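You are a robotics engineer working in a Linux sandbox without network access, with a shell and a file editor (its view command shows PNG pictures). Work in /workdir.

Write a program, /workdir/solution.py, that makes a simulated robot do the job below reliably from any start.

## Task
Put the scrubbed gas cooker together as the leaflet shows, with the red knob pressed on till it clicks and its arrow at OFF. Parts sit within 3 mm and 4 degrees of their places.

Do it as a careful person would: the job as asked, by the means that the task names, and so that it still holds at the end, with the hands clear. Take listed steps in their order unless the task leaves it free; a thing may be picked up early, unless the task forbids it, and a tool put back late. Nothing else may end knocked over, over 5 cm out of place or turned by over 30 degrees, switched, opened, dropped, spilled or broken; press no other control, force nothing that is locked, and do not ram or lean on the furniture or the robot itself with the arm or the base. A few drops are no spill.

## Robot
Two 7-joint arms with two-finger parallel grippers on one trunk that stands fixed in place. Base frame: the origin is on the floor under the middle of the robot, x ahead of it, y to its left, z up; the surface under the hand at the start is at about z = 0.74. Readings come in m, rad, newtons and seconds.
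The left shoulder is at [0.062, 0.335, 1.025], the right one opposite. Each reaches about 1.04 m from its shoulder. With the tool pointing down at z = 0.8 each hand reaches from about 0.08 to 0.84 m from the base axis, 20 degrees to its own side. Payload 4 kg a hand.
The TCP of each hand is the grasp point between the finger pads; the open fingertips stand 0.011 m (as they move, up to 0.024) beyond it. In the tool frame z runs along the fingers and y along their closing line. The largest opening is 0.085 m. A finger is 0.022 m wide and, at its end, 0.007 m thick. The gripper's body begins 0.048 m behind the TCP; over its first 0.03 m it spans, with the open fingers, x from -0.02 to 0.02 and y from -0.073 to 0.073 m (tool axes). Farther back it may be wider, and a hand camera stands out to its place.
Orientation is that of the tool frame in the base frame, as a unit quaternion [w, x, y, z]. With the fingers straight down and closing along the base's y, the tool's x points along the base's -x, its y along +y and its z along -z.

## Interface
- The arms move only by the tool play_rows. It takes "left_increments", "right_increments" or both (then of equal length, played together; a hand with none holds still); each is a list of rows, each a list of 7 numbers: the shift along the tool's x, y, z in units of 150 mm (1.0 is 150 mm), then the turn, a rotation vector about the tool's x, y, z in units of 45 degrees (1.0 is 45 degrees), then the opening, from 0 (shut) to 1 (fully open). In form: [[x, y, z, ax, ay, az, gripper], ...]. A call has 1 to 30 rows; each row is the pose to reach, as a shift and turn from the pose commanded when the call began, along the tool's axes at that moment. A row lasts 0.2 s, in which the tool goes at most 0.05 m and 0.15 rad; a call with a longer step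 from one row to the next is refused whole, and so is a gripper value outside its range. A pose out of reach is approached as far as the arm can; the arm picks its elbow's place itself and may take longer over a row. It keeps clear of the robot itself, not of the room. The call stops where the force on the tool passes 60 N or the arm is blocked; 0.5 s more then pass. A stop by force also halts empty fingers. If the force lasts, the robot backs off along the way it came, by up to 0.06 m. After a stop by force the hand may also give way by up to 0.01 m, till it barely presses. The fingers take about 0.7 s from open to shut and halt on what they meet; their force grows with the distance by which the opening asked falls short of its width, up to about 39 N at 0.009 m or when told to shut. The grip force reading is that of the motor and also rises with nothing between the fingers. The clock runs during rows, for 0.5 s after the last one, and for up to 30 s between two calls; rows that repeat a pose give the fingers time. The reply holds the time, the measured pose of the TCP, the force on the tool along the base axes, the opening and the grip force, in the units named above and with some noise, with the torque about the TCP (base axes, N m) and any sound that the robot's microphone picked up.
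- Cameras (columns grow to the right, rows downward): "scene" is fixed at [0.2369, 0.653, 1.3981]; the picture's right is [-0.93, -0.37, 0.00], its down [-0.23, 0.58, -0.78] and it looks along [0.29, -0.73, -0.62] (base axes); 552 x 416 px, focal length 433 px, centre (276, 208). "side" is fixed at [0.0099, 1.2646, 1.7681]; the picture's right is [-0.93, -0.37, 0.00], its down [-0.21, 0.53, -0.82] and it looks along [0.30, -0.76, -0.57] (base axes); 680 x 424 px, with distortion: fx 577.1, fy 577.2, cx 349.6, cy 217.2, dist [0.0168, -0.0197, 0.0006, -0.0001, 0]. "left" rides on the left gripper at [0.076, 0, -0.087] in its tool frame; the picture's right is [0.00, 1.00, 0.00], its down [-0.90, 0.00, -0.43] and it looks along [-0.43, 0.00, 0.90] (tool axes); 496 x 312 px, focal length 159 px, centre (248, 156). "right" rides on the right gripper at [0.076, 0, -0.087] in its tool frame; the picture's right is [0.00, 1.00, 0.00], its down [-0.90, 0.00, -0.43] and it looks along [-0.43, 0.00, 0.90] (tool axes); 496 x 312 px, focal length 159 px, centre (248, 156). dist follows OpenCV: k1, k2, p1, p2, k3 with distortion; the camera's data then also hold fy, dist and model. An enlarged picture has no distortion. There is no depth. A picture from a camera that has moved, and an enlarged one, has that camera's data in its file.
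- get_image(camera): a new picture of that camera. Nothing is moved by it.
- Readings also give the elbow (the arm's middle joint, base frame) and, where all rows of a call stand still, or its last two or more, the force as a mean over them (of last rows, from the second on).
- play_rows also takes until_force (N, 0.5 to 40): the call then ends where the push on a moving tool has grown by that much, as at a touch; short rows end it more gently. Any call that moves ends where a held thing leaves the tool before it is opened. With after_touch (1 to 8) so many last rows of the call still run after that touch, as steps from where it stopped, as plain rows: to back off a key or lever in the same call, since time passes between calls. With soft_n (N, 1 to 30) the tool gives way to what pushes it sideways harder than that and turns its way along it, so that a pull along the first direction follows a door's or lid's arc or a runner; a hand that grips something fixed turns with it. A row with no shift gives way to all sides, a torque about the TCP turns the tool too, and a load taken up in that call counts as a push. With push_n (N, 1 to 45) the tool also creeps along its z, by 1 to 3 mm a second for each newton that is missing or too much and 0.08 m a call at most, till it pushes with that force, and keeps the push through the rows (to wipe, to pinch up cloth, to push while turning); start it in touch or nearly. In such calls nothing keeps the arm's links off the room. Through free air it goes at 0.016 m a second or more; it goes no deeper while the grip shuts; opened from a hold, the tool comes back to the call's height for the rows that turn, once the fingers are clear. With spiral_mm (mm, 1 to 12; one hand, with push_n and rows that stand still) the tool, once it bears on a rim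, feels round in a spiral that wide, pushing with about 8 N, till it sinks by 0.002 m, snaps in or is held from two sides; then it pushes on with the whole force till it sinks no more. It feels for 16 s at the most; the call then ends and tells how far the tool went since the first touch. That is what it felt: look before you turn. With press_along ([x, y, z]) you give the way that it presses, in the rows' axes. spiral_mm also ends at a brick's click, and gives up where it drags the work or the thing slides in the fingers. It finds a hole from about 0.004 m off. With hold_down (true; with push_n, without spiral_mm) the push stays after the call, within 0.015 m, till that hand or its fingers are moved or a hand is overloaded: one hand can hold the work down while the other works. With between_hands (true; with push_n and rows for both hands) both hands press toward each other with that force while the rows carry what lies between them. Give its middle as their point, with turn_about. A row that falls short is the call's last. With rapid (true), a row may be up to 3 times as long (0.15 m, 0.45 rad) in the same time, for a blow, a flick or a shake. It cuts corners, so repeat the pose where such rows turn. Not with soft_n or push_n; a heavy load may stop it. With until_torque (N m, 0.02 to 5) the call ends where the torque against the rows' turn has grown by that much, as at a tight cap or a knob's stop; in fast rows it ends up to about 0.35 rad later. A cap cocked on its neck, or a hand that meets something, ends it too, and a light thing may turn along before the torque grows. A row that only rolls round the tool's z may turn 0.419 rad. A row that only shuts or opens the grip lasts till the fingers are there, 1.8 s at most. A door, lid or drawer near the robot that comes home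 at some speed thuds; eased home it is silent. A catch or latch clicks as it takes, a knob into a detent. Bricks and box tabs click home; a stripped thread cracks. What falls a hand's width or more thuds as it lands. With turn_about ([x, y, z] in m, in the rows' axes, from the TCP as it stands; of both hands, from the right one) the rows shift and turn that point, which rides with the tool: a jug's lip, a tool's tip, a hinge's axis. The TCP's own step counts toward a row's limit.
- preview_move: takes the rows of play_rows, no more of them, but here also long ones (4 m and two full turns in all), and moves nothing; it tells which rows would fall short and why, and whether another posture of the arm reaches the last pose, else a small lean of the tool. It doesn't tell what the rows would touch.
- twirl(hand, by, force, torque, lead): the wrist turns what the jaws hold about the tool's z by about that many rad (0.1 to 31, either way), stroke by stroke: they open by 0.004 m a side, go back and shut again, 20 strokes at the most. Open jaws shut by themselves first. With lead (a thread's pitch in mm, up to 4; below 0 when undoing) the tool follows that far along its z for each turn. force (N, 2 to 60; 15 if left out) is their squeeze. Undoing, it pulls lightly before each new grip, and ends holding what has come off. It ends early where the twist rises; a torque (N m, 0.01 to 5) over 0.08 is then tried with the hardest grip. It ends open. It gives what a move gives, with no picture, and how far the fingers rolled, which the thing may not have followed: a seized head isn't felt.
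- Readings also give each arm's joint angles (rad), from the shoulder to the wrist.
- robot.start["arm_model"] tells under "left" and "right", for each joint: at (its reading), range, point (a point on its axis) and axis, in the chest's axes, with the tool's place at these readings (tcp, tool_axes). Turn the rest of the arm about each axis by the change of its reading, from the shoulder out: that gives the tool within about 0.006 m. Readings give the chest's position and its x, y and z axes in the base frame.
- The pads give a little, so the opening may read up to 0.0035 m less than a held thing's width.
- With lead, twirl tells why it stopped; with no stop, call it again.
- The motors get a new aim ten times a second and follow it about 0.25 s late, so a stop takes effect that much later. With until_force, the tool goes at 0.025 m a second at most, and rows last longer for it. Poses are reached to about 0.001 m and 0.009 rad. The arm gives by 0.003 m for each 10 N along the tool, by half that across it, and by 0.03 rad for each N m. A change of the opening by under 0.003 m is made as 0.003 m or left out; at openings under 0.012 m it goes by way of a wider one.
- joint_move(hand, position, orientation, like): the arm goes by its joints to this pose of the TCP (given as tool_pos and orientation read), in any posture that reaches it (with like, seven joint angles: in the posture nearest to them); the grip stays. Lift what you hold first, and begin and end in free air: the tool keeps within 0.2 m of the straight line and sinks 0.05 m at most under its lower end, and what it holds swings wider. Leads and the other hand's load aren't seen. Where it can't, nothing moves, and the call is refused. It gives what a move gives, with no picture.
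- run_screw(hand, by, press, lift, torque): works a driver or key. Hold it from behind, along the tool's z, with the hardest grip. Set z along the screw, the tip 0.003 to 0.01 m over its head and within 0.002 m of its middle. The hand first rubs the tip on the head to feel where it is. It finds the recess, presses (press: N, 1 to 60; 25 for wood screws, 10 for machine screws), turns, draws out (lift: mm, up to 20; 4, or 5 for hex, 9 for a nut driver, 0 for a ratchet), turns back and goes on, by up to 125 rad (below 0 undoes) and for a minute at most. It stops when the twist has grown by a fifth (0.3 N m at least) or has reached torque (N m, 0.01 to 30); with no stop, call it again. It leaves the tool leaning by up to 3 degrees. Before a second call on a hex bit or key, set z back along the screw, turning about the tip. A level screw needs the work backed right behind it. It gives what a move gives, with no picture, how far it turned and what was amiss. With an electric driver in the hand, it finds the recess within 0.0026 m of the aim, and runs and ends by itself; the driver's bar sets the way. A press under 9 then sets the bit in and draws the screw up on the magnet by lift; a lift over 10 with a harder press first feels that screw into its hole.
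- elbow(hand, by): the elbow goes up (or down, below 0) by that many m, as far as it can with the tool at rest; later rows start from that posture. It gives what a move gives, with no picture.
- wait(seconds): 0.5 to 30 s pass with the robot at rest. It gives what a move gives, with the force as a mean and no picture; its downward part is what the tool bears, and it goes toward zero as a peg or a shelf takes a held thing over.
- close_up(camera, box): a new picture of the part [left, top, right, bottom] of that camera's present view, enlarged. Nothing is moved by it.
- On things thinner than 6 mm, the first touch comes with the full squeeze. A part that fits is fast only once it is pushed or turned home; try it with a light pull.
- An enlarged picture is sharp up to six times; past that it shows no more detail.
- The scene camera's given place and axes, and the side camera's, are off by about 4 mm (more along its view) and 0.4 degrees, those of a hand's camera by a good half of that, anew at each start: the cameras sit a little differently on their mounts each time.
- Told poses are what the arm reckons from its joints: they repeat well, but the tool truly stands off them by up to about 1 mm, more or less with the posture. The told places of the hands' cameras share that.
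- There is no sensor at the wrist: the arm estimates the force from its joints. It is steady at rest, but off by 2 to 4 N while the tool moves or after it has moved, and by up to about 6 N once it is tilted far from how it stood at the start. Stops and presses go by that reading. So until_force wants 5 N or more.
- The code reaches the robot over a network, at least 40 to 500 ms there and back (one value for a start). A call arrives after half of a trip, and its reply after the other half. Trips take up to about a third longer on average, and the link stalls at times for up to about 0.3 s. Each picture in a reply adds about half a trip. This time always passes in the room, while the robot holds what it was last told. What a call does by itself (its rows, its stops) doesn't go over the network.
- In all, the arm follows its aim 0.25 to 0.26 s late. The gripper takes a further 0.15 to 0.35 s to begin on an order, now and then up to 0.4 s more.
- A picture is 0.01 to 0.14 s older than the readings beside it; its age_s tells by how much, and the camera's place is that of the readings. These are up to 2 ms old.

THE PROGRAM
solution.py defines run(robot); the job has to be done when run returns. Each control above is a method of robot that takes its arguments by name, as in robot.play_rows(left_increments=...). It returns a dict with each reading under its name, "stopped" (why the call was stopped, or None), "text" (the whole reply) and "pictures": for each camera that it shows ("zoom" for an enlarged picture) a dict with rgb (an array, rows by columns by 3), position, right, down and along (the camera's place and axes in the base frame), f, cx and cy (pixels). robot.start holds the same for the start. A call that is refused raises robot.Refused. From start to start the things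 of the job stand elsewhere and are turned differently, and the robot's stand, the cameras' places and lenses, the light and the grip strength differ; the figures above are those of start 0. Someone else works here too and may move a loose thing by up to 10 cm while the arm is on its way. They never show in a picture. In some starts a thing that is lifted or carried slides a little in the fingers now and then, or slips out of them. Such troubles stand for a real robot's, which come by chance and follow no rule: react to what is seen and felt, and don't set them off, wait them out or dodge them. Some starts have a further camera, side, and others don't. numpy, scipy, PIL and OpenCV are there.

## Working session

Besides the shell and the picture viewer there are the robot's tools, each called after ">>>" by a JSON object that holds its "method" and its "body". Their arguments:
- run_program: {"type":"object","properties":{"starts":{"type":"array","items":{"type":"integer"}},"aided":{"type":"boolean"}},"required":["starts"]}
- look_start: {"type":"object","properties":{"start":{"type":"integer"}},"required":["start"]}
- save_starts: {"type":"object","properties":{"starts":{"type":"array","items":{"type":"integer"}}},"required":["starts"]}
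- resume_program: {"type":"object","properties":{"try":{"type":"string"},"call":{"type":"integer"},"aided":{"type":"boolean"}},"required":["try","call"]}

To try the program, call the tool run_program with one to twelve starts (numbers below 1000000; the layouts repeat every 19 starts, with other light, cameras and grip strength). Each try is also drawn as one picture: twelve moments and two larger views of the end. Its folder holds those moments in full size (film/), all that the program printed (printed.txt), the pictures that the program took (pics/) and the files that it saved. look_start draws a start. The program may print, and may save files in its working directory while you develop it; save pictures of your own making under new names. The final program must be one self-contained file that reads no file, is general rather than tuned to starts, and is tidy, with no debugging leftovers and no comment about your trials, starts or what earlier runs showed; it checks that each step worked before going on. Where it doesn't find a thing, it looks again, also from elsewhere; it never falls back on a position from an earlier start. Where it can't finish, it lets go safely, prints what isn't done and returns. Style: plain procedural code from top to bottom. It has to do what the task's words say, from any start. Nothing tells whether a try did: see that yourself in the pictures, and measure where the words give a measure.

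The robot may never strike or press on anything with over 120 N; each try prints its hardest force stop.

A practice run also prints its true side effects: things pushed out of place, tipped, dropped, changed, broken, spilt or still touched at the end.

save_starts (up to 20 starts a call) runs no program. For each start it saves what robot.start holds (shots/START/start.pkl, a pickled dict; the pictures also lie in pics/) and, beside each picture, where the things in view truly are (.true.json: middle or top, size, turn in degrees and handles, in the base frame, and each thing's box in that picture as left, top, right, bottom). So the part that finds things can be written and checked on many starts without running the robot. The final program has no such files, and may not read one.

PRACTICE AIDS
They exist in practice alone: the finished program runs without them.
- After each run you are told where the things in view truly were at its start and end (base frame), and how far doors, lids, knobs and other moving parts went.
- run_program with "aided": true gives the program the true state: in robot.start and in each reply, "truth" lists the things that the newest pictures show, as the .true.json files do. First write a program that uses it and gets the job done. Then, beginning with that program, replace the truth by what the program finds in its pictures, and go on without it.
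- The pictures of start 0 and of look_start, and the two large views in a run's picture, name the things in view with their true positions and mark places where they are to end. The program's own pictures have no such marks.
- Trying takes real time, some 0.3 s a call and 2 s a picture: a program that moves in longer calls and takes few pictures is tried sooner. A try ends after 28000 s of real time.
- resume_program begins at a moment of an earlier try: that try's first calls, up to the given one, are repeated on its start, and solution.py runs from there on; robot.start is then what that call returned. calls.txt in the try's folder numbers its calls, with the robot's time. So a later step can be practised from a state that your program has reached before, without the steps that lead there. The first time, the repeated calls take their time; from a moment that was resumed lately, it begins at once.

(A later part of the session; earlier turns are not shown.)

>>> {"method": "run_program", "body": {"starts": [100,101,102,103,104,105,106,107,108,109]}}

```text
start 100: the program ran to its end; ended at 590 s after 261 calls; force stops 0; side effects: none; picture: runs/025_start100/film.png
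truly, at the start (base frame, m): small cooker body middle [0.634, -0.072, 0.782], turned -91.0 degrees; drip dish middle [0.72, -0.325, 0.751], turned -90.0 degrees; mixing tube middle [0.665, -0.46, 0.772], turned -90.0 degrees; brass flame ring middle [0.489, -0.354, 0.749], turned 144.0 degrees; burner cap middle [0.591, -0.305, 0.752], turned -90.0 degrees; black pot stand middle [0.676, 0.203, 0.778], turned -75.0 degrees; tea pan ring middle [0.546, 0.309, 0.749], turned -75.0 degrees; red flame knob middle [0.548, 0.177, 0.757], turned -5.0 degrees; right cooker tray middle [0.685, -0.375, 0.745], turned -90.0 degrees; left cooker tray middle [0.636, 0.243, 0.745], turned -75.0 degrees
truly, at the end (base frame, m): small cooker body middle [0.634, -0.072, 0.782], turned -91.0 degrees; drip dish middle [0.65, -0.072, 0.819], turned -44.0 degrees; mixing tube middle [0.651, -0.072, 0.81], turned -31.0 degrees; brass flame ring middle [0.651, -0.072, 0.842], turned 97.0 degrees; burner cap middle [0.652, -0.072, 0.852], turned -49.0 degrees; black pot stand middle [0.652, -0.073, 0.846], turned -91.0 degrees; tea pan ring middle [0.652, -0.073, 0.875], turned -91.0 degrees; red flame knob middle [0.521, -0.147, 0.825], turned -91.0 degrees; right cooker tray middle [0.685, -0.375, 0.745], turned -90.0 degrees; left cooker tray middle [0.636, 0.243, 0.745], turned -75.0 degrees
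The cooker is assembled.

start 101: the program ran to its end; ended at 570 s after 252 calls; force stops 0; side effects: none; picture: runs/025_start101/film.png
truly, at the start (base frame, m): small cooker body middle [0.645, -0.057, 0.782], turned -95.0 degrees; drip dish middle [0.72, -0.325, 0.751], turned -90.0 degrees; mixing tube middle [0.665, -0.46, 0.772], turned -90.0 degrees; brass flame ring middle [0.384, -0.382, 0.749], turned 124.0 degrees; burner cap middle [0.591, -0.305, 0.752], turned -90.0 degrees; black pot stand middle [0.673, 0.207, 0.778], turned -101.0 degrees; tea pan ring middle [0.603, 0.359, 0.749], turned -101.0 degrees; red flame knob middle [0.547, 0.24, 0.757], turned -31.0 degrees; left cooker tray middle [0.654, 0.259, 0.745], turned -101.0 degrees
truly, at the end (base frame, m): small cooker body middle [0.645, -0.057, 0.782], turned -95.0 degrees; drip dish middle [0.662, -0.058, 0.819], turned -36.0 degrees; mixing tube middle [0.663, -0.058, 0.81], turned -50.0 degrees; brass flame ring middle [0.663, -0.058, 0.842], turned -121.0 degrees; burner cap middle [0.664, -0.057, 0.852], turned -52.0 degrees; black pot stand middle [0.663, -0.059, 0.846], turned -95.0 degrees; tea pan ring middle [0.663, -0.059, 0.875], turned -95.0 degrees; red flame knob middle [0.528, -0.125, 0.825], turned -94.0 degrees; right cooker tray middle [0.685, -0.375, 0.745], turned -90.0 degrees; left cooker tray middle [0.654, 0.259, 0.745], turned -101.0 degrees
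The cooker is assembled.

start 102: the program ran to its end; ended at 563 s after 301 calls; force stops 0; side effects: none; picture: runs/025_start102/film.png
truly, at the start (base frame, m): small cooker body middle [0.707, -0.036, 0.782], turned -93.0 degrees; drip dish middle [0.77, -0.275, 0.751], turned -90.0 degrees; mixing tube middle [0.715, -0.41, 0.772], turned -90.0 degrees; brass flame ring middle [0.532, -0.338, 0.749], turned 136.0 degrees; burner cap middle [0.641, -0.255, 0.752], turned -90.0 degrees; black pot stand middle [0.721, 0.296, 0.778], turned -81.0 degrees; tea pan ring middle [0.602, 0.414, 0.749], turned -81.0 degrees; red flame knob middle [0.592, 0.282, 0.757], turned -11.0 degrees; right cooker tray middle [0.735, -0.325, 0.745], turned -90.0 degrees
truly, at the end (base frame, m): small cooker body middle [0.707, -0.037, 0.782], turned -93.0 degrees; drip dish middle [0.723, -0.038, 0.819], turned -62.0 degrees; mixing tube middle [0.723, -0.037, 0.81], turned -63.0 degrees; brass flame ring middle [0.723, -0.037, 0.842], turned 28.0 degrees; burner cap middle [0.723, -0.037, 0.852], turned -30.0 degrees; black pot stand middle [0.723, -0.038, 0.846], turned -92.0 degrees; tea pan ring middle [0.725, -0.038, 0.875], turned -93.0 degrees; red flame knob middle [0.592, -0.109, 0.825], turned -92.0 degrees; left cooker tray middle [0.686, 0.338, 0.745], turned -81.0 degrees; right cooker tray middle [0.735, -0.325, 0.745], turned -90.0 degrees
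brass flame ring: the brass flame ring slipped in the fingers
The cooker is assembled.

start 103: the program ran to its end; ended at 664 s after 282 calls; force stops 0; side effects: none; picture: runs/025_start103/film.png
truly, at the start (base frame, m): small cooker body middle [0.687, -0.017, 0.782], turned -92.0 degrees; drip dish middle [0.77, -0.275, 0.751], turned -90.0 degrees; mixing tube middle [0.715, -0.41, 0.772], turned -90.0 degrees; brass flame ring middle [0.527, -0.346, 0.749], turned 43.0 degrees; burner cap middle [0.641, -0.255, 0.752], turned -90.0 degrees; black pot stand middle [0.735, 0.259, 0.778], turned -75.0 degrees; tea pan ring middle [0.606, 0.365, 0.749], turned -75.0 degrees; red flame knob middle [0.607, 0.233, 0.757], turned -5.0 degrees; right cooker tray middle [0.735, -0.325, 0.745], turned -90.0 degrees; left cooker tray middle [0.696, 0.298, 0.745], turned -75.0 degrees
truly, at the end (base frame, m): small cooker body middle [0.687, -0.017, 0.782], turned -92.0 degrees; drip dish middle [0.704, -0.018, 0.819], turned -47.0 degrees; mixing tube middle [0.703, -0.019, 0.81], turned -62.0 degrees; brass flame ring middle [0.703, -0.019, 0.842], turned 104.0 degrees; burner cap middle [0.703, -0.02, 0.852], turned -48.0 degrees; black pot stand middle [0.703, -0.018, 0.846], turned -91.0 degrees; tea pan ring middle [0.704, -0.019, 0.875], turned -92.0 degrees; red flame knob middle [0.573, -0.091, 0.825], turned -92.0 degrees; left cooker tray middle [0.696, 0.298, 0.745], turned -75.0 degrees; right cooker tray middle [0.735, -0.325, 0.745], turned -90.0 degrees
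drip dish: the drip dish slipped in the fingers
The cooker is assembled.

start 104: the program ran to its end; ended at 592 s after 285 calls; force stops 0; side effects: none; picture: runs/025_start104/film.png
truly, at the start (base frame, m): small cooker body middle [0.654, -0.036, 0.782], turned -89.0 degrees; drip dish middle [0.702, -0.27, 0.751], turned -90.0 degrees; mixing tube middle [0.647, -0.405, 0.772], turned -90.0 degrees; brass flame ring middle [0.575, -0.348, 0.753], turned -90.0 degrees; burner cap middle [0.573, -0.25, 0.752], turned -90.0 degrees; black pot stand middle [0.687, 0.274, 0.778], turned -88.0 degrees; tea pan ring middle [0.583, 0.406, 0.749], turned -88.0 degrees; red flame knob middle [0.557, 0.277, 0.757], turned -18.0 degrees; left cooker tray middle [0.657, 0.321, 0.745], turned -88.0 degrees; right cooker tray middle [0.667, -0.32, 0.745], turned -90.0 degrees
truly, at the end (base frame, m): small cooker body middle [0.654, -0.036, 0.782], turned -89.0 degrees; drip dish middle [0.671, -0.035, 0.819], turned -123.0 degrees; mixing tube middle [0.672, -0.036, 0.81], turned -60.0 degrees; brass flame ring middle [0.672, -0.036, 0.842], turned 6.0 degrees; burner cap middle [0.672, -0.036, 0.852], turned -47.0 degrees; black pot stand middle [0.671, -0.037, 0.846], turned -89.0 degrees; tea pan ring middle [0.671, -0.037, 0.875], turned -89.0 degrees; red flame knob middle [0.544, -0.115, 0.825], turned -89.0 degrees; left cooker tray middle [0.657, 0.321, 0.745], turned -88.0 degrees; right cooker tray middle [0.667, -0.32, 0.745], turned -90.0 degrees
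brass flame ring: the brass flame ring is no longer where it was
The cooker is assembled.

start 105: the program ran to its end; ended at 632 s after 306 calls; force stops 0; side effects: none; picture: runs/025_start105/film.png
truly, at the start (base frame, m): small cooker body middle [0.607, -0.034, 0.782], turned -87.0 degrees; drip dish middle [0.662, -0.287, 0.751], turned -91.0 degrees; mixing tube middle [0.606, -0.422, 0.772], turned -91.0 degrees; brass flame ring middle [0.44, -0.289, 0.749], turned -4.0 degrees; burner cap middle [0.533, -0.266, 0.752], turned -91.0 degrees; black pot stand middle [0.636, 0.222, 0.778], turned -88.0 degrees; tea pan ring middle [0.534, 0.355, 0.749], turned -88.0 degrees; red flame knob middle [0.506, 0.226, 0.757], turned -18.0 degrees; left cooker tray middle [0.607, 0.269, 0.745], turned -88.0 degrees; right cooker tray middle [0.626, -0.337, 0.745], turned -91.0 degrees; small gas cooker leaflet middle [0.875, -0.02, 0.873], turned -90.0 degrees
truly, at the end (base frame, m): small cooker body middle [0.509, -0.045, 0.782], turned -88.0 degrees; drip dish middle [0.526, -0.044, 0.819], turned -105.0 degrees; mixing tube middle [0.526, -0.044, 0.81], turned -48.0 degrees; brass flame ring middle [0.526, -0.044, 0.842], turned 57.0 degrees; burner cap middle [0.526, -0.044, 0.852], turned -45.0 degrees; black pot stand middle [0.526, -0.045, 0.846], turned -88.0 degrees; tea pan ring middle [0.526, -0.045, 0.875], turned -88.0 degrees; red flame knob middle [0.4, -0.126, 0.825], turned -87.0 degrees; right cooker tray middle [0.626, -0.337, 0.745], turned -91.0 degrees; left cooker tray middle [0.607, 0.269, 0.745], turned -88.0 degrees
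drip dish: the body is no longer where it was
The cooker is assembled.

start 106: the program ran to its end; ended at 509 s after 262 calls; force stops 0; side effects: none; picture: runs/025_start106/film.png
truly, at the start (base frame, m): small cooker body middle [0.634, -0.073, 0.782], turned -92.0 degrees; drip dish middle [0.706, -0.319, 0.751], turned -86.0 degrees; mixing tube middle [0.66, -0.457, 0.772], turned -86.0 degrees; brass flame ring middle [0.582, -0.477, 0.754], turned -18.0 degrees; burner cap middle [0.576, -0.307, 0.752], turned -86.0 degrees; black pot stand middle [0.695, 0.205, 0.778], turned -84.0 degrees; tea pan ring middle [0.584, 0.331, 0.749], turned -84.0 degrees; red flame knob middle [0.565, 0.2, 0.757], turned -14.0 degrees; right cooker tray middle [0.674, -0.371, 0.745], turned -86.0 degrees; left cooker tray middle [0.663, 0.25, 0.745], turned -84.0 degrees
truly, at the end (base frame, m): small cooker body middle [0.634, -0.073, 0.782], turned -92.0 degrees; drip dish middle [0.65, -0.073, 0.819], turned -41.0 degrees; mixing tube middle [0.651, -0.073, 0.81], turned -46.0 degrees; brass flame ring middle [0.651, -0.073, 0.842], turned 89.0 degrees; burner cap middle [0.651, -0.074, 0.852], turned -48.0 degrees; black pot stand middle [0.651, -0.073, 0.846], turned -92.0 degrees; tea pan ring middle [0.65, -0.074, 0.875], turned -92.0 degrees; red flame knob middle [0.519, -0.146, 0.825], turned -93.0 degrees; right cooker tray middle [0.675, -0.371, 0.745], turned -86.0 degrees; left cooker tray middle [0.663, 0.25, 0.745], turned -84.0 degrees
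The cooker is assembled.

start 107: the program ran to its end; ended at 543 s after 279 calls; force stops 0; side effects: none; picture: runs/025_start107/film.png
truly, at the start (base frame, m): small cooker body middle [0.633, 0.029, 0.782], turned -99.0 degrees; drip dish middle [0.72, -0.225, 0.751], turned -90.0 degrees; mixing tube middle [0.665, -0.36, 0.772], turned -90.0 degrees; brass flame ring middle [0.591, -0.282, 0.753], turned -105.0 degrees; burner cap middle [0.591, -0.205, 0.752], turned -90.0 degrees; black pot stand middle [0.696, 0.332, 0.778], turned -85.0 degrees; tea pan ring middle [0.587, 0.46, 0.749], turned -85.0 degrees; red flame knob middle [0.566, 0.33, 0.757], turned -15.0 degrees; right cooker tray middle [0.685, -0.275, 0.745], turned -90.0 degrees; left cooker tray middle [0.664, 0.378, 0.745], turned -85.0 degrees
truly, at the end (base frame, m): small cooker body middle [0.633, 0.029, 0.782], turned -99.0 degrees; drip dish middle [0.649, 0.027, 0.819], turned -102.0 degrees; mixing tube middle [0.649, 0.026, 0.81], turned -49.0 degrees; brass flame ring middle [0.649, 0.027, 0.842], turned -85.0 degrees; burner cap middle [0.649, 0.026, 0.852], turned -42.0 degrees; black pot stand middle [0.649, 0.025, 0.846], turned -100.0 degrees; tea pan ring middle [0.65, 0.025, 0.875], turned -99.0 degrees; red flame knob middle [0.51, -0.03, 0.825], turned -99.0 degrees; left cooker tray middle [0.664, 0.378, 0.745], turned -85.0 degrees; right cooker tray middle [0.685, -0.275, 0.745], turned -90.0 degrees
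drip dish: the drip dish slipped in the fingers
The cooker is assembled.

start 108: the program ran to its end; ended at 501 s after 292 calls; force stops 0; side effects: none; picture: runs/025_start108/film.png
truly, at the start (base frame, m): small cooker body middle [0.625, -0.079, 0.782], turned -94.0 degrees; drip dish middle [0.72, -0.325, 0.751], turned -90.0 degrees; mixing tube middle [0.665, -0.46, 0.772], turned -90.0 degrees; brass flame ring middle [0.499, -0.396, 0.749], turned -102.0 degrees; burner cap middle [0.591, -0.305, 0.752], turned -90.0 degrees; black pot stand middle [0.678, 0.206, 0.778], turned -76.0 degrees; tea pan ring middle [0.55, 0.314, 0.749], turned -76.0 degrees; red flame knob middle [0.55, 0.182, 0.757], turned -6.0 degrees; right cooker tray middle [0.685, -0.375, 0.745], turned -90.0 degrees; left cooker tray middle [0.639, 0.246, 0.745], turned -76.0 degrees
truly, at the end (base frame, m): small cooker body middle [0.625, -0.079, 0.782], turned -94.0 degrees; drip dish middle [0.642, -0.082, 0.819], turned -119.0 degrees; mixing tube middle [0.642, -0.081, 0.81], turned -50.0 degrees; brass flame ring middle [0.641, -0.081, 0.842], turned 14.0 degrees; burner cap middle [0.641, -0.082, 0.852], turned -53.0 degrees; black pot stand middle [0.641, -0.082, 0.846], turned -95.0 degrees; tea pan ring middle [0.641, -0.081, 0.875], turned -95.0 degrees; red flame knob middle [0.508, -0.147, 0.825], turned -94.0 degrees; right cooker tray middle [0.685, -0.375, 0.745], turned -90.0 degrees; left cooker tray middle [0.639, 0.246, 0.745], turned -76.0 degrees
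drip dish: the drip dish slipped in the fingers
The cooker is assembled.

start 109: the program ran to its end; ended at 552 s after 289 calls; force stops 0; side effects: none; picture: runs/025_start109/film.png
truly, at the start (base frame, m): small cooker body middle [0.659, -0.019, 0.782], turned -90.0 degrees; drip dish middle [0.72, -0.275, 0.751], turned -90.0 degrees; mixing tube middle [0.665, -0.41, 0.772], turned -90.0 degrees; brass flame ring middle [0.504, -0.375, 0.749], turned -17.0 degrees; burner cap middle [0.591, -0.255, 0.752], turned -90.0 degrees; black pot stand middle [0.691, 0.281, 0.778], turned -81.0 degrees; tea pan ring middle [0.573, 0.401, 0.749], turned -81.0 degrees; red flame knob middle [0.561, 0.269, 0.757], turned -11.0 degrees; right cooker tray middle [0.685, -0.325, 0.745], turned -90.0 degrees; left cooker tray middle [0.656, 0.325, 0.745], turned -81.0 degrees
truly, at the end (base frame, m): small cooker body middle [0.659, -0.019, 0.782], turned -90.0 degrees; drip dish middle [0.676, -0.018, 0.819], turned -31.0 degrees; mixing tube middle [0.675, -0.018, 0.81], turned -60.0 degrees; brass flame ring middle [0.676, -0.018, 0.842], turned 57.0 degrees; burner cap middle [0.675, -0.018, 0.852], turned -49.0 degrees; black pot stand middle [0.676, -0.018, 0.846], turned -91.0 degrees; tea pan ring middle [0.675, -0.019, 0.875], turned -91.0 degrees; red flame knob middle [0.547, -0.095, 0.825], turned -91.0 degrees; left cooker tray middle [0.656, 0.325, 0.745], turned -81.0 degrees; right cooker tray middle [0.685, -0.325, 0.745], turned -90.0 degrees
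tea pan ring: the fingers did not close properly on the tea pan ring
The cooker is assembled.
```

```bash
cd /workdir; ls; wc -l solution.py; ls runs | tail -15; ls runs/025_start108; grep -n "open(\|imwrite\|truth\|pickle" solution.py | head
```

```text
build.sh
dev
pics
runs
shots
solution.py
src
start0
1431 solution.py
024_start45
024_start46
024_start47
024_start48
024_start74
025_start100
025_start101
025_start102
025_start103
025_start104
025_start105
025_start106
025_start107
025_start108
025_start109
calls.txt
film
film.png
pics
printed.txt
solution.py
```

```bash
cd /workdir; for s in 100 101 102 103 104 105 106 107 108 109; do echo "== $s"; cat runs/025_start$s/printed.txt; done
```

```text
== 100
The cooker is assembled.
== 101
The cooker is assembled.
== 102
brass flame ring: the brass flame ring slipped in the fingers
The cooker is assembled.
== 103
drip dish: the drip dish slipped in the fingers
The cooker is assembled.
== 104
brass flame ring: the brass flame ring is no longer where it was
The cooker is assembled.
== 105
drip dish: the body is no longer where it was
The cooker is assembled.
== 106
The cooker is assembled.
== 107
drip dish: the drip dish slipped in the fingers
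The cooker is assembled.
== 108
drip dish: the drip dish slipped in the fingers
The cooker is assembled.
== 109
tea pan ring: the fingers did not close properly on the tea pan ring
The cooker is assembled.
```

View /workdir/runs/025_start108/film.png

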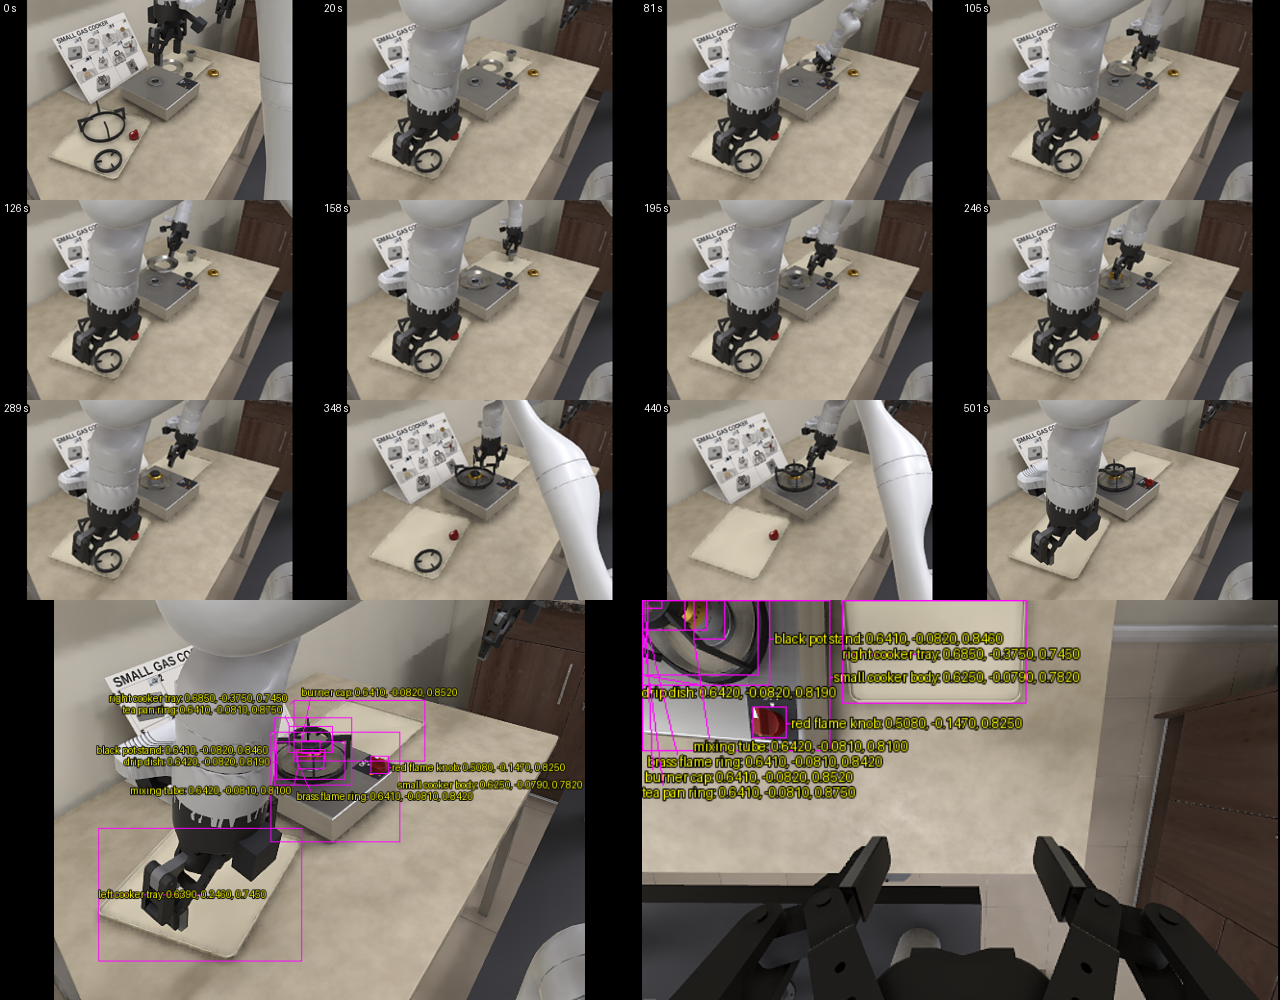

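View /workdir/runs/025_start109/film.png

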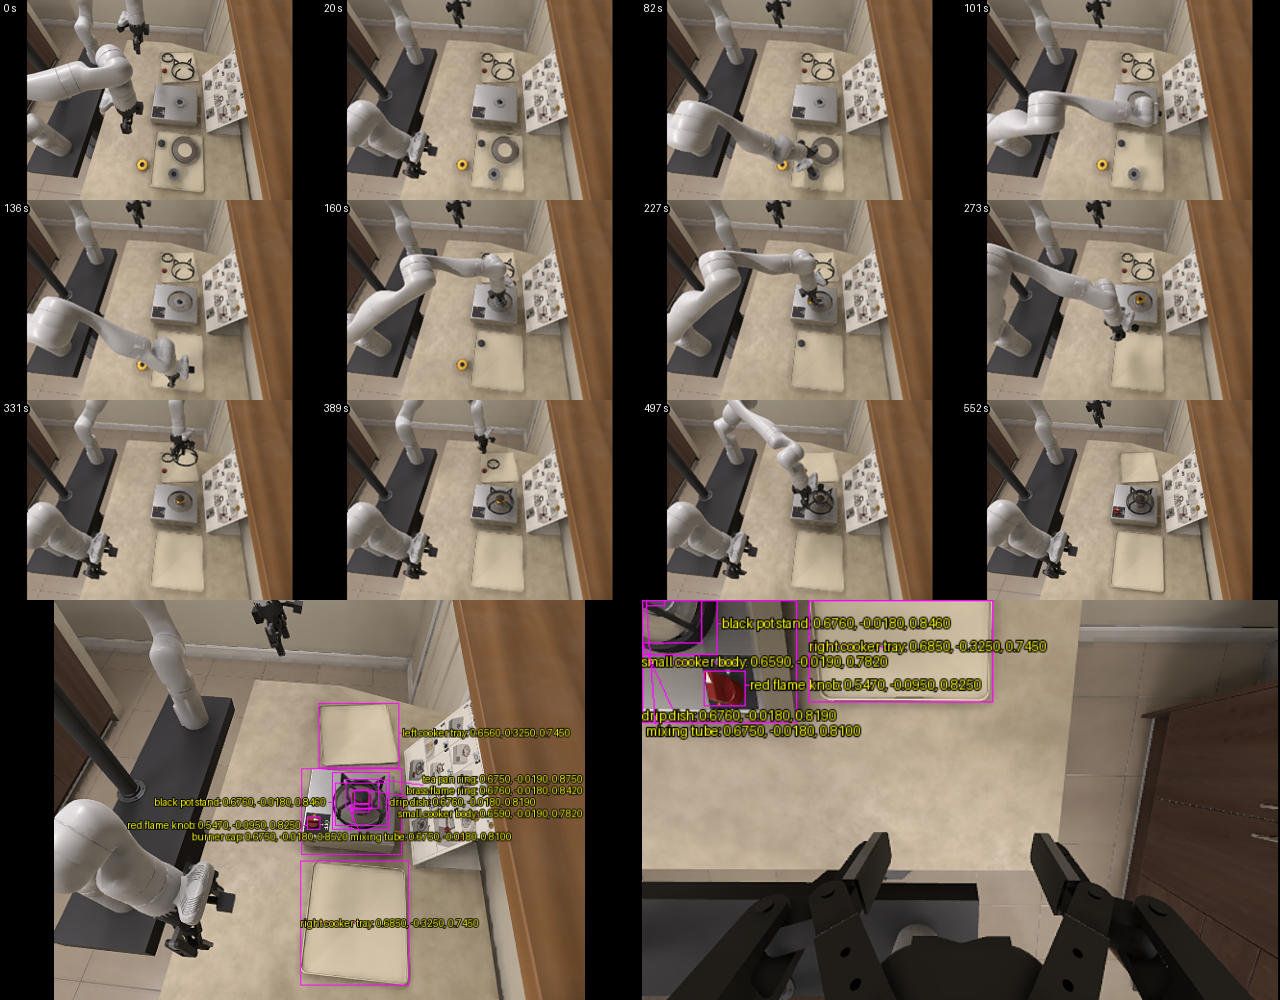

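```bash
cd /workdir; cmp solution.py runs/025_start108/solution.py && echo same; cat runs/025_start109/calls.txt | cut -c1-200 | sed -n 1,200p
```

```text
same
1 6.8 s joint_move
2 13.7 s joint_move
3 14.8 s play_rows
4 14.9 s close_up
5 15.1 s get_image
6 17.8 s play_rows
7 17.9 s get_image
8 20.5 s play_rows
9 21.5 s play_rows
10 21.6 s close_up
11 21.8 s get_image
12 24.5 s play_rows
13 24.6 s get_image
14 56.4 s play_rows
15 56.5 s close_up
16 56.6 s close_up
17 60.9 s play_rows
18 61.0 s close_up
19 61.1 s close_up
20 67.8 s play_rows
21 69.6 s play_rows
22 69.7 s close_up
23 71.5 s play_rows
24 71.5 s close_up
25 75.0 s play_rows
26 75.1 s close_up
27 76.5 s play_rows
28 79.4 s play_rows
29 81.5 s play_rows
30 82.9 s play_rows
31 83.0 s close_up
32 85.4 s play_rows
33 88.8 s play_rows
34 90.3 s play_rows
35 90.4 s close_up
36 90.6 s close_up
37 91.5 s play_rows
38 91.6 s close_up
39 92.5 s play_rows
40 93.3 s play_rows
41 94.7 s play_rows
42 96.0 s play_rows
43 97.7 s play_rows
44 99.6 s play_rows
45 101.4 s play_rows
46 103.2 s play_rows
47 103.3 s close_up
48 105.5 s play_rows
49 105.5 s close_up
50 113.5 s play_rows
51 113.5 s close_up
52 115.8 s play_rows
53 115.9 s close_up
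54 128.5 s play_rows
55 128.6 s close_up
56 130.6 s play_rows
57 132.8 s play_rows
58 134.4 s play_rows
59 135.8 s play_rows
60 135.9 s close_up
61 144.0 s play_rows
62 148.1 s play_rows
63 149.1 s play_rows
64 149.2 s close_up
65 149.4 s close_up
66 150.5 s play_rows
67 151.7 s play_rows
68 152.4 s play_rows
69 152.5 s close_up
70 153.5 s play_rows
71 154.3 s play_rows
72 155.1 s play_rows
73 155.9 s play_rows
74 160.3 s play_rows
75 161.6 s play_rows
76 163.4 s play_rows
77 165.4 s play_rows
78 166.4 s play_rows
79 168.2 s play_rows
80 168.2 s close_up
81 176.6 s play_rows
82 176.7 s close_up
83 198.4 s play_rows
84 199.2 s play_rows
85 199.3 s close_up
86 207.0 s play_rows
87 207.1 s close_up
88 213.3 s play_rows
89 213.4 s close_up
90 214.6 s play_rows
91 216.8 s play_rows
92 218.9 s play_rows
93 220.2 s play_rows
94 220.3 s close_up
95 223.0 s play_rows
96 227.0 s play_rows
97 227.8 s play_rows
98 227.9 s close_up
99 228.1 s close_up
100 229.2 s play_rows
101 230.5 s play_rows
102 231.3 s play_rows
103 231.4 s close_up
104 232.3 s play_rows
105 233.1 s play_rows
106 233.9 s play_rows
107 234.7 s play_rows
108 236.2 s play_rows
109 237.7 s play_rows
110 239.7 s play_rows
111 241.7 s play_rows
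112 242.8 s play_rows
113 244.5 s play_rows
114 244.6 s close_up
115 252.0 s play_rows
116 252.1 s close_up
117 258.2 s play_rows
118 259.2 s play_rows
119 259.3 s close_up
120 261.0 s play_rows
121 261.1 s close_up
122 263.6 s play_rows
123 263.7 s close_up
124 264.8 s play_rows
125 267.0 s play_rows
126 268.7 s play_rows
127 270.1 s play_rows
128 270.1 s close_up
129 273.0 s play_rows
130 275.5 s play_rows
131 276.3 s play_rows
132 276.4 s close_up
133 276.6 s close_up
134 278.6 s play_rows
135 279.8 s play_rows
136 280.5 s play_rows
137 280.6 s close_up
138 281.6 s play_rows
139 282.4 s play_rows
140 283.2 s play_rows
141 283.9 s play_rows
142 285.9 s play_rows
143 287.6 s play_rows
144 288.7 s play_rows
145 290.7 s play_rows
146 292.1 s play_rows
147 293.8 s play_rows
148 293.9 s close_up
149 295.2 s play_rows
150 295.3 s close_up
151 299.1 s play_rows
152 302.1 s play_rows
153 302.2 s close_up
154 308.6 s play_rows
155 308.7 s close_up
156 315.4 s play_rows
157 315.5 s close_up
158 317.4 s play_rows
159 319.6 s play_rows
160 321.3 s play_rows
161 322.7 s play_rows
162 322.7 s close_up
163 331.5 s play_rows
164 335.0 s play_rows
165 336.4 s play_rows
166 336.5 s close_up
167 342.1 s close_up
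168 343.2 s play_rows
169 343.3 s close_up
170 349.4 s play_rows
171 350.4 s play_rows
172 351.1 s play_rows
173 351.9 s play_rows
174 354.1 s play_rows
175 355.5 s play_rows
176 357.5 s play_rows
177 359.5 s play_rows
178 360.9 s play_rows
179 362.6 s play_rows
180 362.8 s close_up
181 364.4 s play_rows
182 364.5 s close_up
183 366.5 s play_rows
184 366.6 s close_up
185 368.2 s play_rows
186 368.3 s close_up
187 370.3 s play_rows
188 373.1 s play_rows
189 375.0 s play_rows
190 375.1 s close_up
191 376.7 s play_rows
192 376.7 s close_up
193 379.4 s play_rows
194 379.5 s close_up
195 380.6 s play_rows
196 382.8 s play_rows
197 384.0 s play_rows
198 385.1 s play_rows
199 387.1 s play_rows
200 389.2 s wait
```

```bash
cd /workdir; for s in 100 101 102 103 104 105 106 107 108 109; do ls runs/025_start$s/pics | grep png | tail -3 | tr '\n' ' '; echo; done; sed -n 196,290p runs/025_start109/calls.txt | tr '\n' ';'; echo; ls runs/025_start109/pics | grep png | tr '\n' ' '; echo; ls runs/025_start104/pics | grep png | tr '\n' ' '; sed -n '/^def run/,$p' solution.py
```

```text
280_zoom.png 293_zoom.png 295_zoom.png 
269_zoom.png 282_zoom.png 284_zoom.png 
321_zoom.png 333_zoom.png 335_zoom.png 
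308_zoom.png 318_zoom.png 320_zoom.png 
308_zoom.png 318_zoom.png 320_zoom.png 
326_zoom.png 339_zoom.png 341_zoom.png 
280_zoom.png 290_zoom.png 292_zoom.png 
302_zoom.png 312_zoom.png 314_zoom.png 
312_zoom.png 323_zoom.png 325_zoom.png 
307_zoom.png 318_zoom.png 320_zoom.png 
196 382.8 s play_rows;197 384.0 s play_rows;198 385.1 s play_rows;199 387.1 s play_rows;200 389.2 s wait;201 391.3 s play_rows;202 394.0 s play_rows;203 394.0 s close_up;204 394.2 s close_up;205 398.6 s play_rows;206 398.7 s close_up;207 398.8 s close_up;208 407.4 s play_rows;209 409.1 s play_rows;210 411.0 s play_rows;211 411.1 s close_up;212 424.8 s play_rows;213 424.9 s get_image;214 425.1 s close_up;215 425.1 s close_up;216 425.3 s close_up;217 425.4 s close_up;218 442.8 s play_rows;219 442.9 s close_up;220 444.4 s play_rows;221 444.5 s close_up;222 447.3 s play_rows;223 447.4 s close_up;224 448.5 s play_rows;225 449.3 s play_rows;226 451.4 s play_rows;227 452.8 s play_rows;228 454.9 s play_rows;229 455.0 s close_up;230 458.4 s play_rows;231 462.7 s play_rows;232 463.4 s play_rows;233 463.5 s close_up;234 463.7 s close_up;235 465.9 s play_rows;236 466.0 s close_up;237 466.9 s play_rows;238 467.7 s play_rows;239 468.5 s play_rows;240 469.2 s play_rows;241 471.0 s play_rows;242 472.4 s play_rows;243 474.5 s play_rows;244 476.5 s play_rows;245 478.3 s play_rows;246 480.0 s play_rows;247 480.1 s close_up;248 481.8 s play_rows;249 481.9 s close_up;250 496.7 s play_rows;251 496.8 s close_up;252 499.0 s play_rows;253 499.1 s close_up;254 502.0 s play_rows;255 502.1 s close_up;256 503.6 s play_rows;257 503.7 s close_up;258 509.1 s play_rows;259 509.2 s close_up;260 510.4 s play_rows;261 511.3 s play_rows;262 512.1 s play_rows;263 514.2 s play_rows;264 515.6 s play_rows;265 517.0 s play_rows;266 517.1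 s close_up;267 519.8 s play_rows;268 524.0 s play_rows;269 525.1 s play_rows;270 525.1 s close_up;271 525.4 s close_up;272 526.4 s play_rows;273 526.4 s close_up;274 527.8 s play_rows;275 528.6 s play_rows;276 529.4 s play_rows;277 531.2 s play_rows;278 532.5 s play_rows;279 535.1 s play_rows;280 537.3 s play_rows;281 539.3 s play_rows;282 540.7 s play_rows;283 542.9 s play_rows;284 543.0 s close_up;285 544.4 s play_rows;286 544.5 s close_up;287 547.5 s wait;288 550.7 s play_rows;289 551.6 s play_rows;
000_left.png 000_right.png 000_scene.png 000_side.png 006_zoom.png 007_left.png 009_left.png 013_zoom.png 014_right.png 016_right.png 019_zoom.png 020_zoom.png 022_zoom.png 023_zoom.png 027_zoom.png 029_zoom.png 032_zoom.png 038_zoom.png 043_zoom.png 044_zoom.png 046_zoom.png 057_zoom.png 059_zoom.png 062_zoom.png 064_zoom.png 067_zoom.png 073_zoom.png 078_zoom.png 079_zoom.png 084_zoom.png 096_zoom.png 099_zoom.png 103_zoom.png 105_zoom.png 108_zoom.png 113_zoom.png 118_zoom.png 119_zoom.png 123_zoom.png 135_zoom.png 137_zoom.png 141_zoom.png 143_zoom.png 145_zoom.png 150_zoom.png 155_zoom.png 156_zoom.png 160_zoom.png 172_zoom.png 174_zoom.png 177_zoom.png 180_zoom.png 182_zoom.png 187_zoom.png 192_zoom.png 193_zoom.png 195_zoom.png 207_zoom.png 209_zoom.png 211_zoom.png 214_zoom.png 218_zoom.png 220_zoom.png 222_zoom.png 232_zoom.png 233_zoom.png 235_zoom.png 236_zoom.png 241_zoom.png 243_left.png 244_zoom.png 245_zoom.png 246_zoom.png 247_zoom.png 250_zoom.png 252_zoom.png 254_zoom.png 260_zoom.png 264_zoom.png 265_zoom.png 267_zoom.png 279_zoom.png 281_zoom.png 284_zoom.png 286_zoom.png 288_zoom.png 290_zoom.png 292_zoom.png 299_zoom.png 304_zoom.png 305_zoom.png 307_zoom.png 318_zoom.png 320_zoom.png 
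000_left.png 000_right.png 000_scene.png 000_side.png 007_zoom.png 008_left.png 011_left.png 014_zoom.png 015_right.png 018_right.png 021_zoom.png 022_zoom.png 024_zoom.png 025_zoom.png 029_zoom.png 031_zoom.png 034_zoom.png 044_zoom.png 049_zoom.png 050_zoom.png 052_zoom.png 066_zoom.png 068_zoom.png 071_zoom.png 073_zoom.png 076_zoom.png 082_zoom.png 087_zoom.png 088_zoom.png 091_zoom.png 104_zoom.png 106_zoom.png 110_zoom.png 112_zoom.png 115_zoom.png 119_zoom.png 120_zoom.png 122_zoom.png 123_zoom.png 127_zoom.png 130_right.png 131_zoom.png 132_zoom.png 133_zoom.png 134_zoom.png 136_zoom.png 138_zoom.png 141_zoom.png 146_zoom.png 151_zoom.png 152_zoom.png 156_zoom.png 168_zoom.png 170_zoom.png 173_zoom.png 176_zoom.png 178_zoom.png 183_zoom.png 188_zoom.png 189_zoom.png 193_zoom.png 204_zoom.png 206_zoom.png 209_zoom.png 211_zoom.png 214_zoom.png 219_zoom.png 224_zoom.png 225_zoom.png 227_zoom.png 237_zoom.png 239_zoom.png 242_zoom.png 244_zoom.png 248_zoom.png 250_zoom.png 252_zoom.png 261_zoom.png 265_zoom.png 266_zoom.png 268_zoom.png 280_zoom.png 282_zoom.png 285_zoom.png 287_zoom.png 289_zoom.png 291_zoom.png 294_zoom.png 301_zoom.png 305_zoom.png 306_zoom.png 308_zoom.png 318_zoom.png 320_zoom.png def run(robot):
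    state.update({"robot": robot, "reading": robot.start, "fitted": [], "failed grips": [], "clicked": False,
                  "search depth": 900})
    things.clear()
    things["table"] = frame(position=(0, 0, TABLE_HEIGHT))
    for hand in HANDS:
        get_ready(hand)
    for stage in (assemble, clear_hands, withdraw):
        try:
            stage()
        except (RuntimeError, robot.Refused) as trouble:
            print(trouble)
    missing = [name for name in PARTS if name not in state["fitted"]]
    print("Not in place: " + ", ".join(missing) if missing else "The cooker is assembled.")
```

View /workdir/runs/025_start104/film.png

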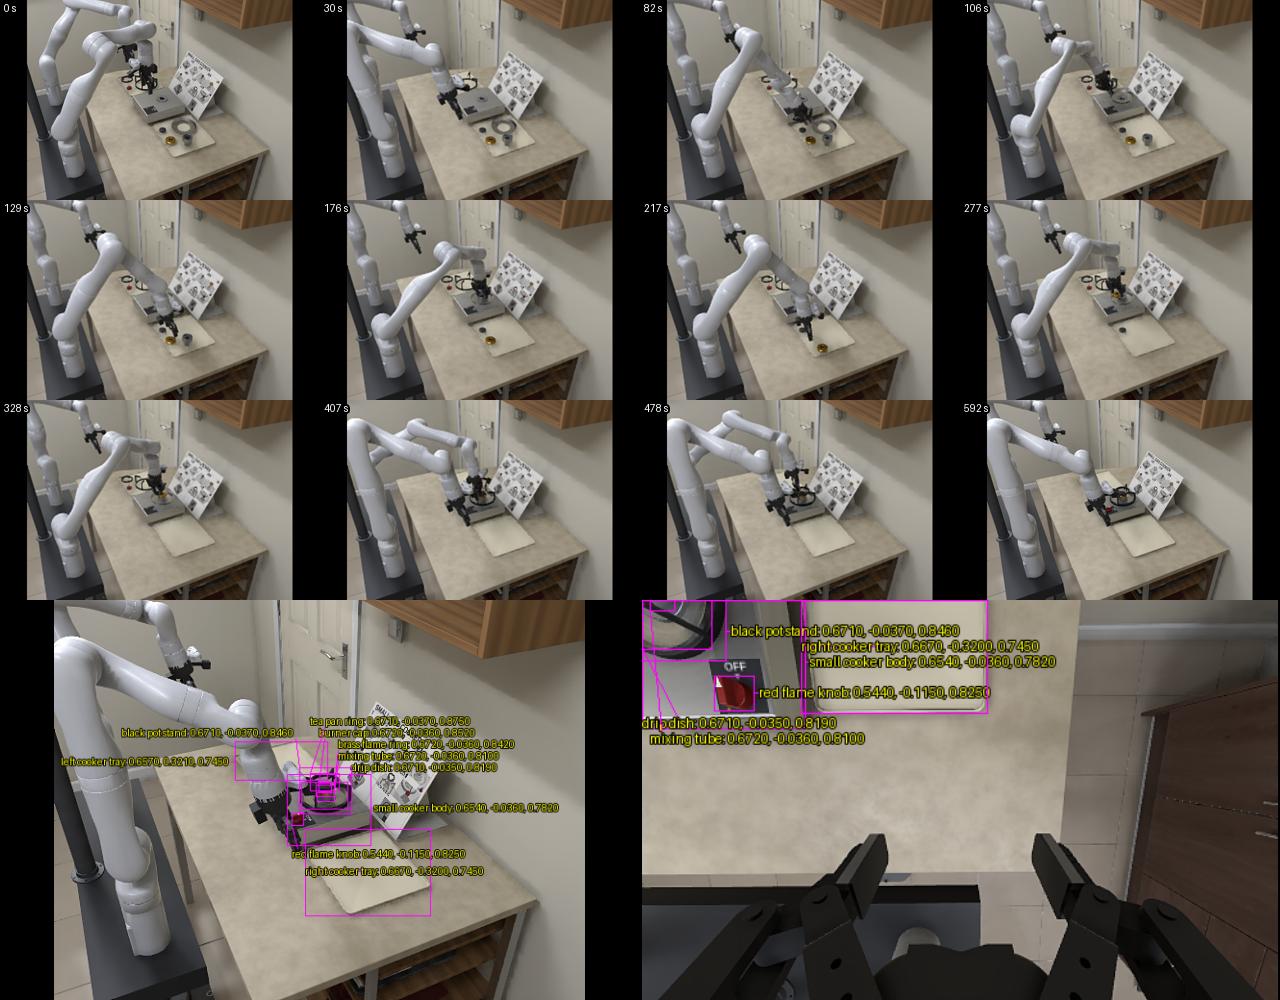

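```bash
cd /workdir; python3 - <<'E'
import glob, cv2, numpy as np
def tile(files, name, cols, w=320, h=240, labels=None):
    ims=[]
    for i,f in enumerate(files):
        im=cv2.imread(f); s=min(w/im.shape[1],h/im.shape[0]); im=cv2.resize(im,None,fx=s,fy=s,interpolation=cv2.INTER_AREA)
        c=np.zeros((h,w,3),np.uint8); c[:im.shape[0],:im.shape[1]]=im
        cv2.putText(c,labels[i] if labels else f.split('/')[-1],(4,16),0,0.5,(0,255,255),1); ims.append(c)
    while len(ims)%cols: ims.append(np.zeros((h,w,3),np.uint8))
    cv2.imwrite(name,np.vstack([np.hstack(ims[i:i+cols]) for i in range(0,len(ims),cols)]))
fs=[];ls=[]
for s in range(100,110):
    p=sorted(glob.glob(f'runs/025_start{s}/pics/*_zoom.png'))
    fs+=p[-2:]; ls+=[f'{s} a',f'{s} b']
tile(fs,'dev/final_knobs.png',4,labels=ls)
fs=[f'runs/025_start109/pics/{n}_zoom.png' for n in (218,220,222,232,233,235,236,241)]+['runs/025_start109/pics/243_left.png']+[f'runs/025_start109/pics/{n}_zoom.png' for n in (250,252,254)]
tile(fs,'dev/final_109.png',4)
E
```

```text
(no output)
```

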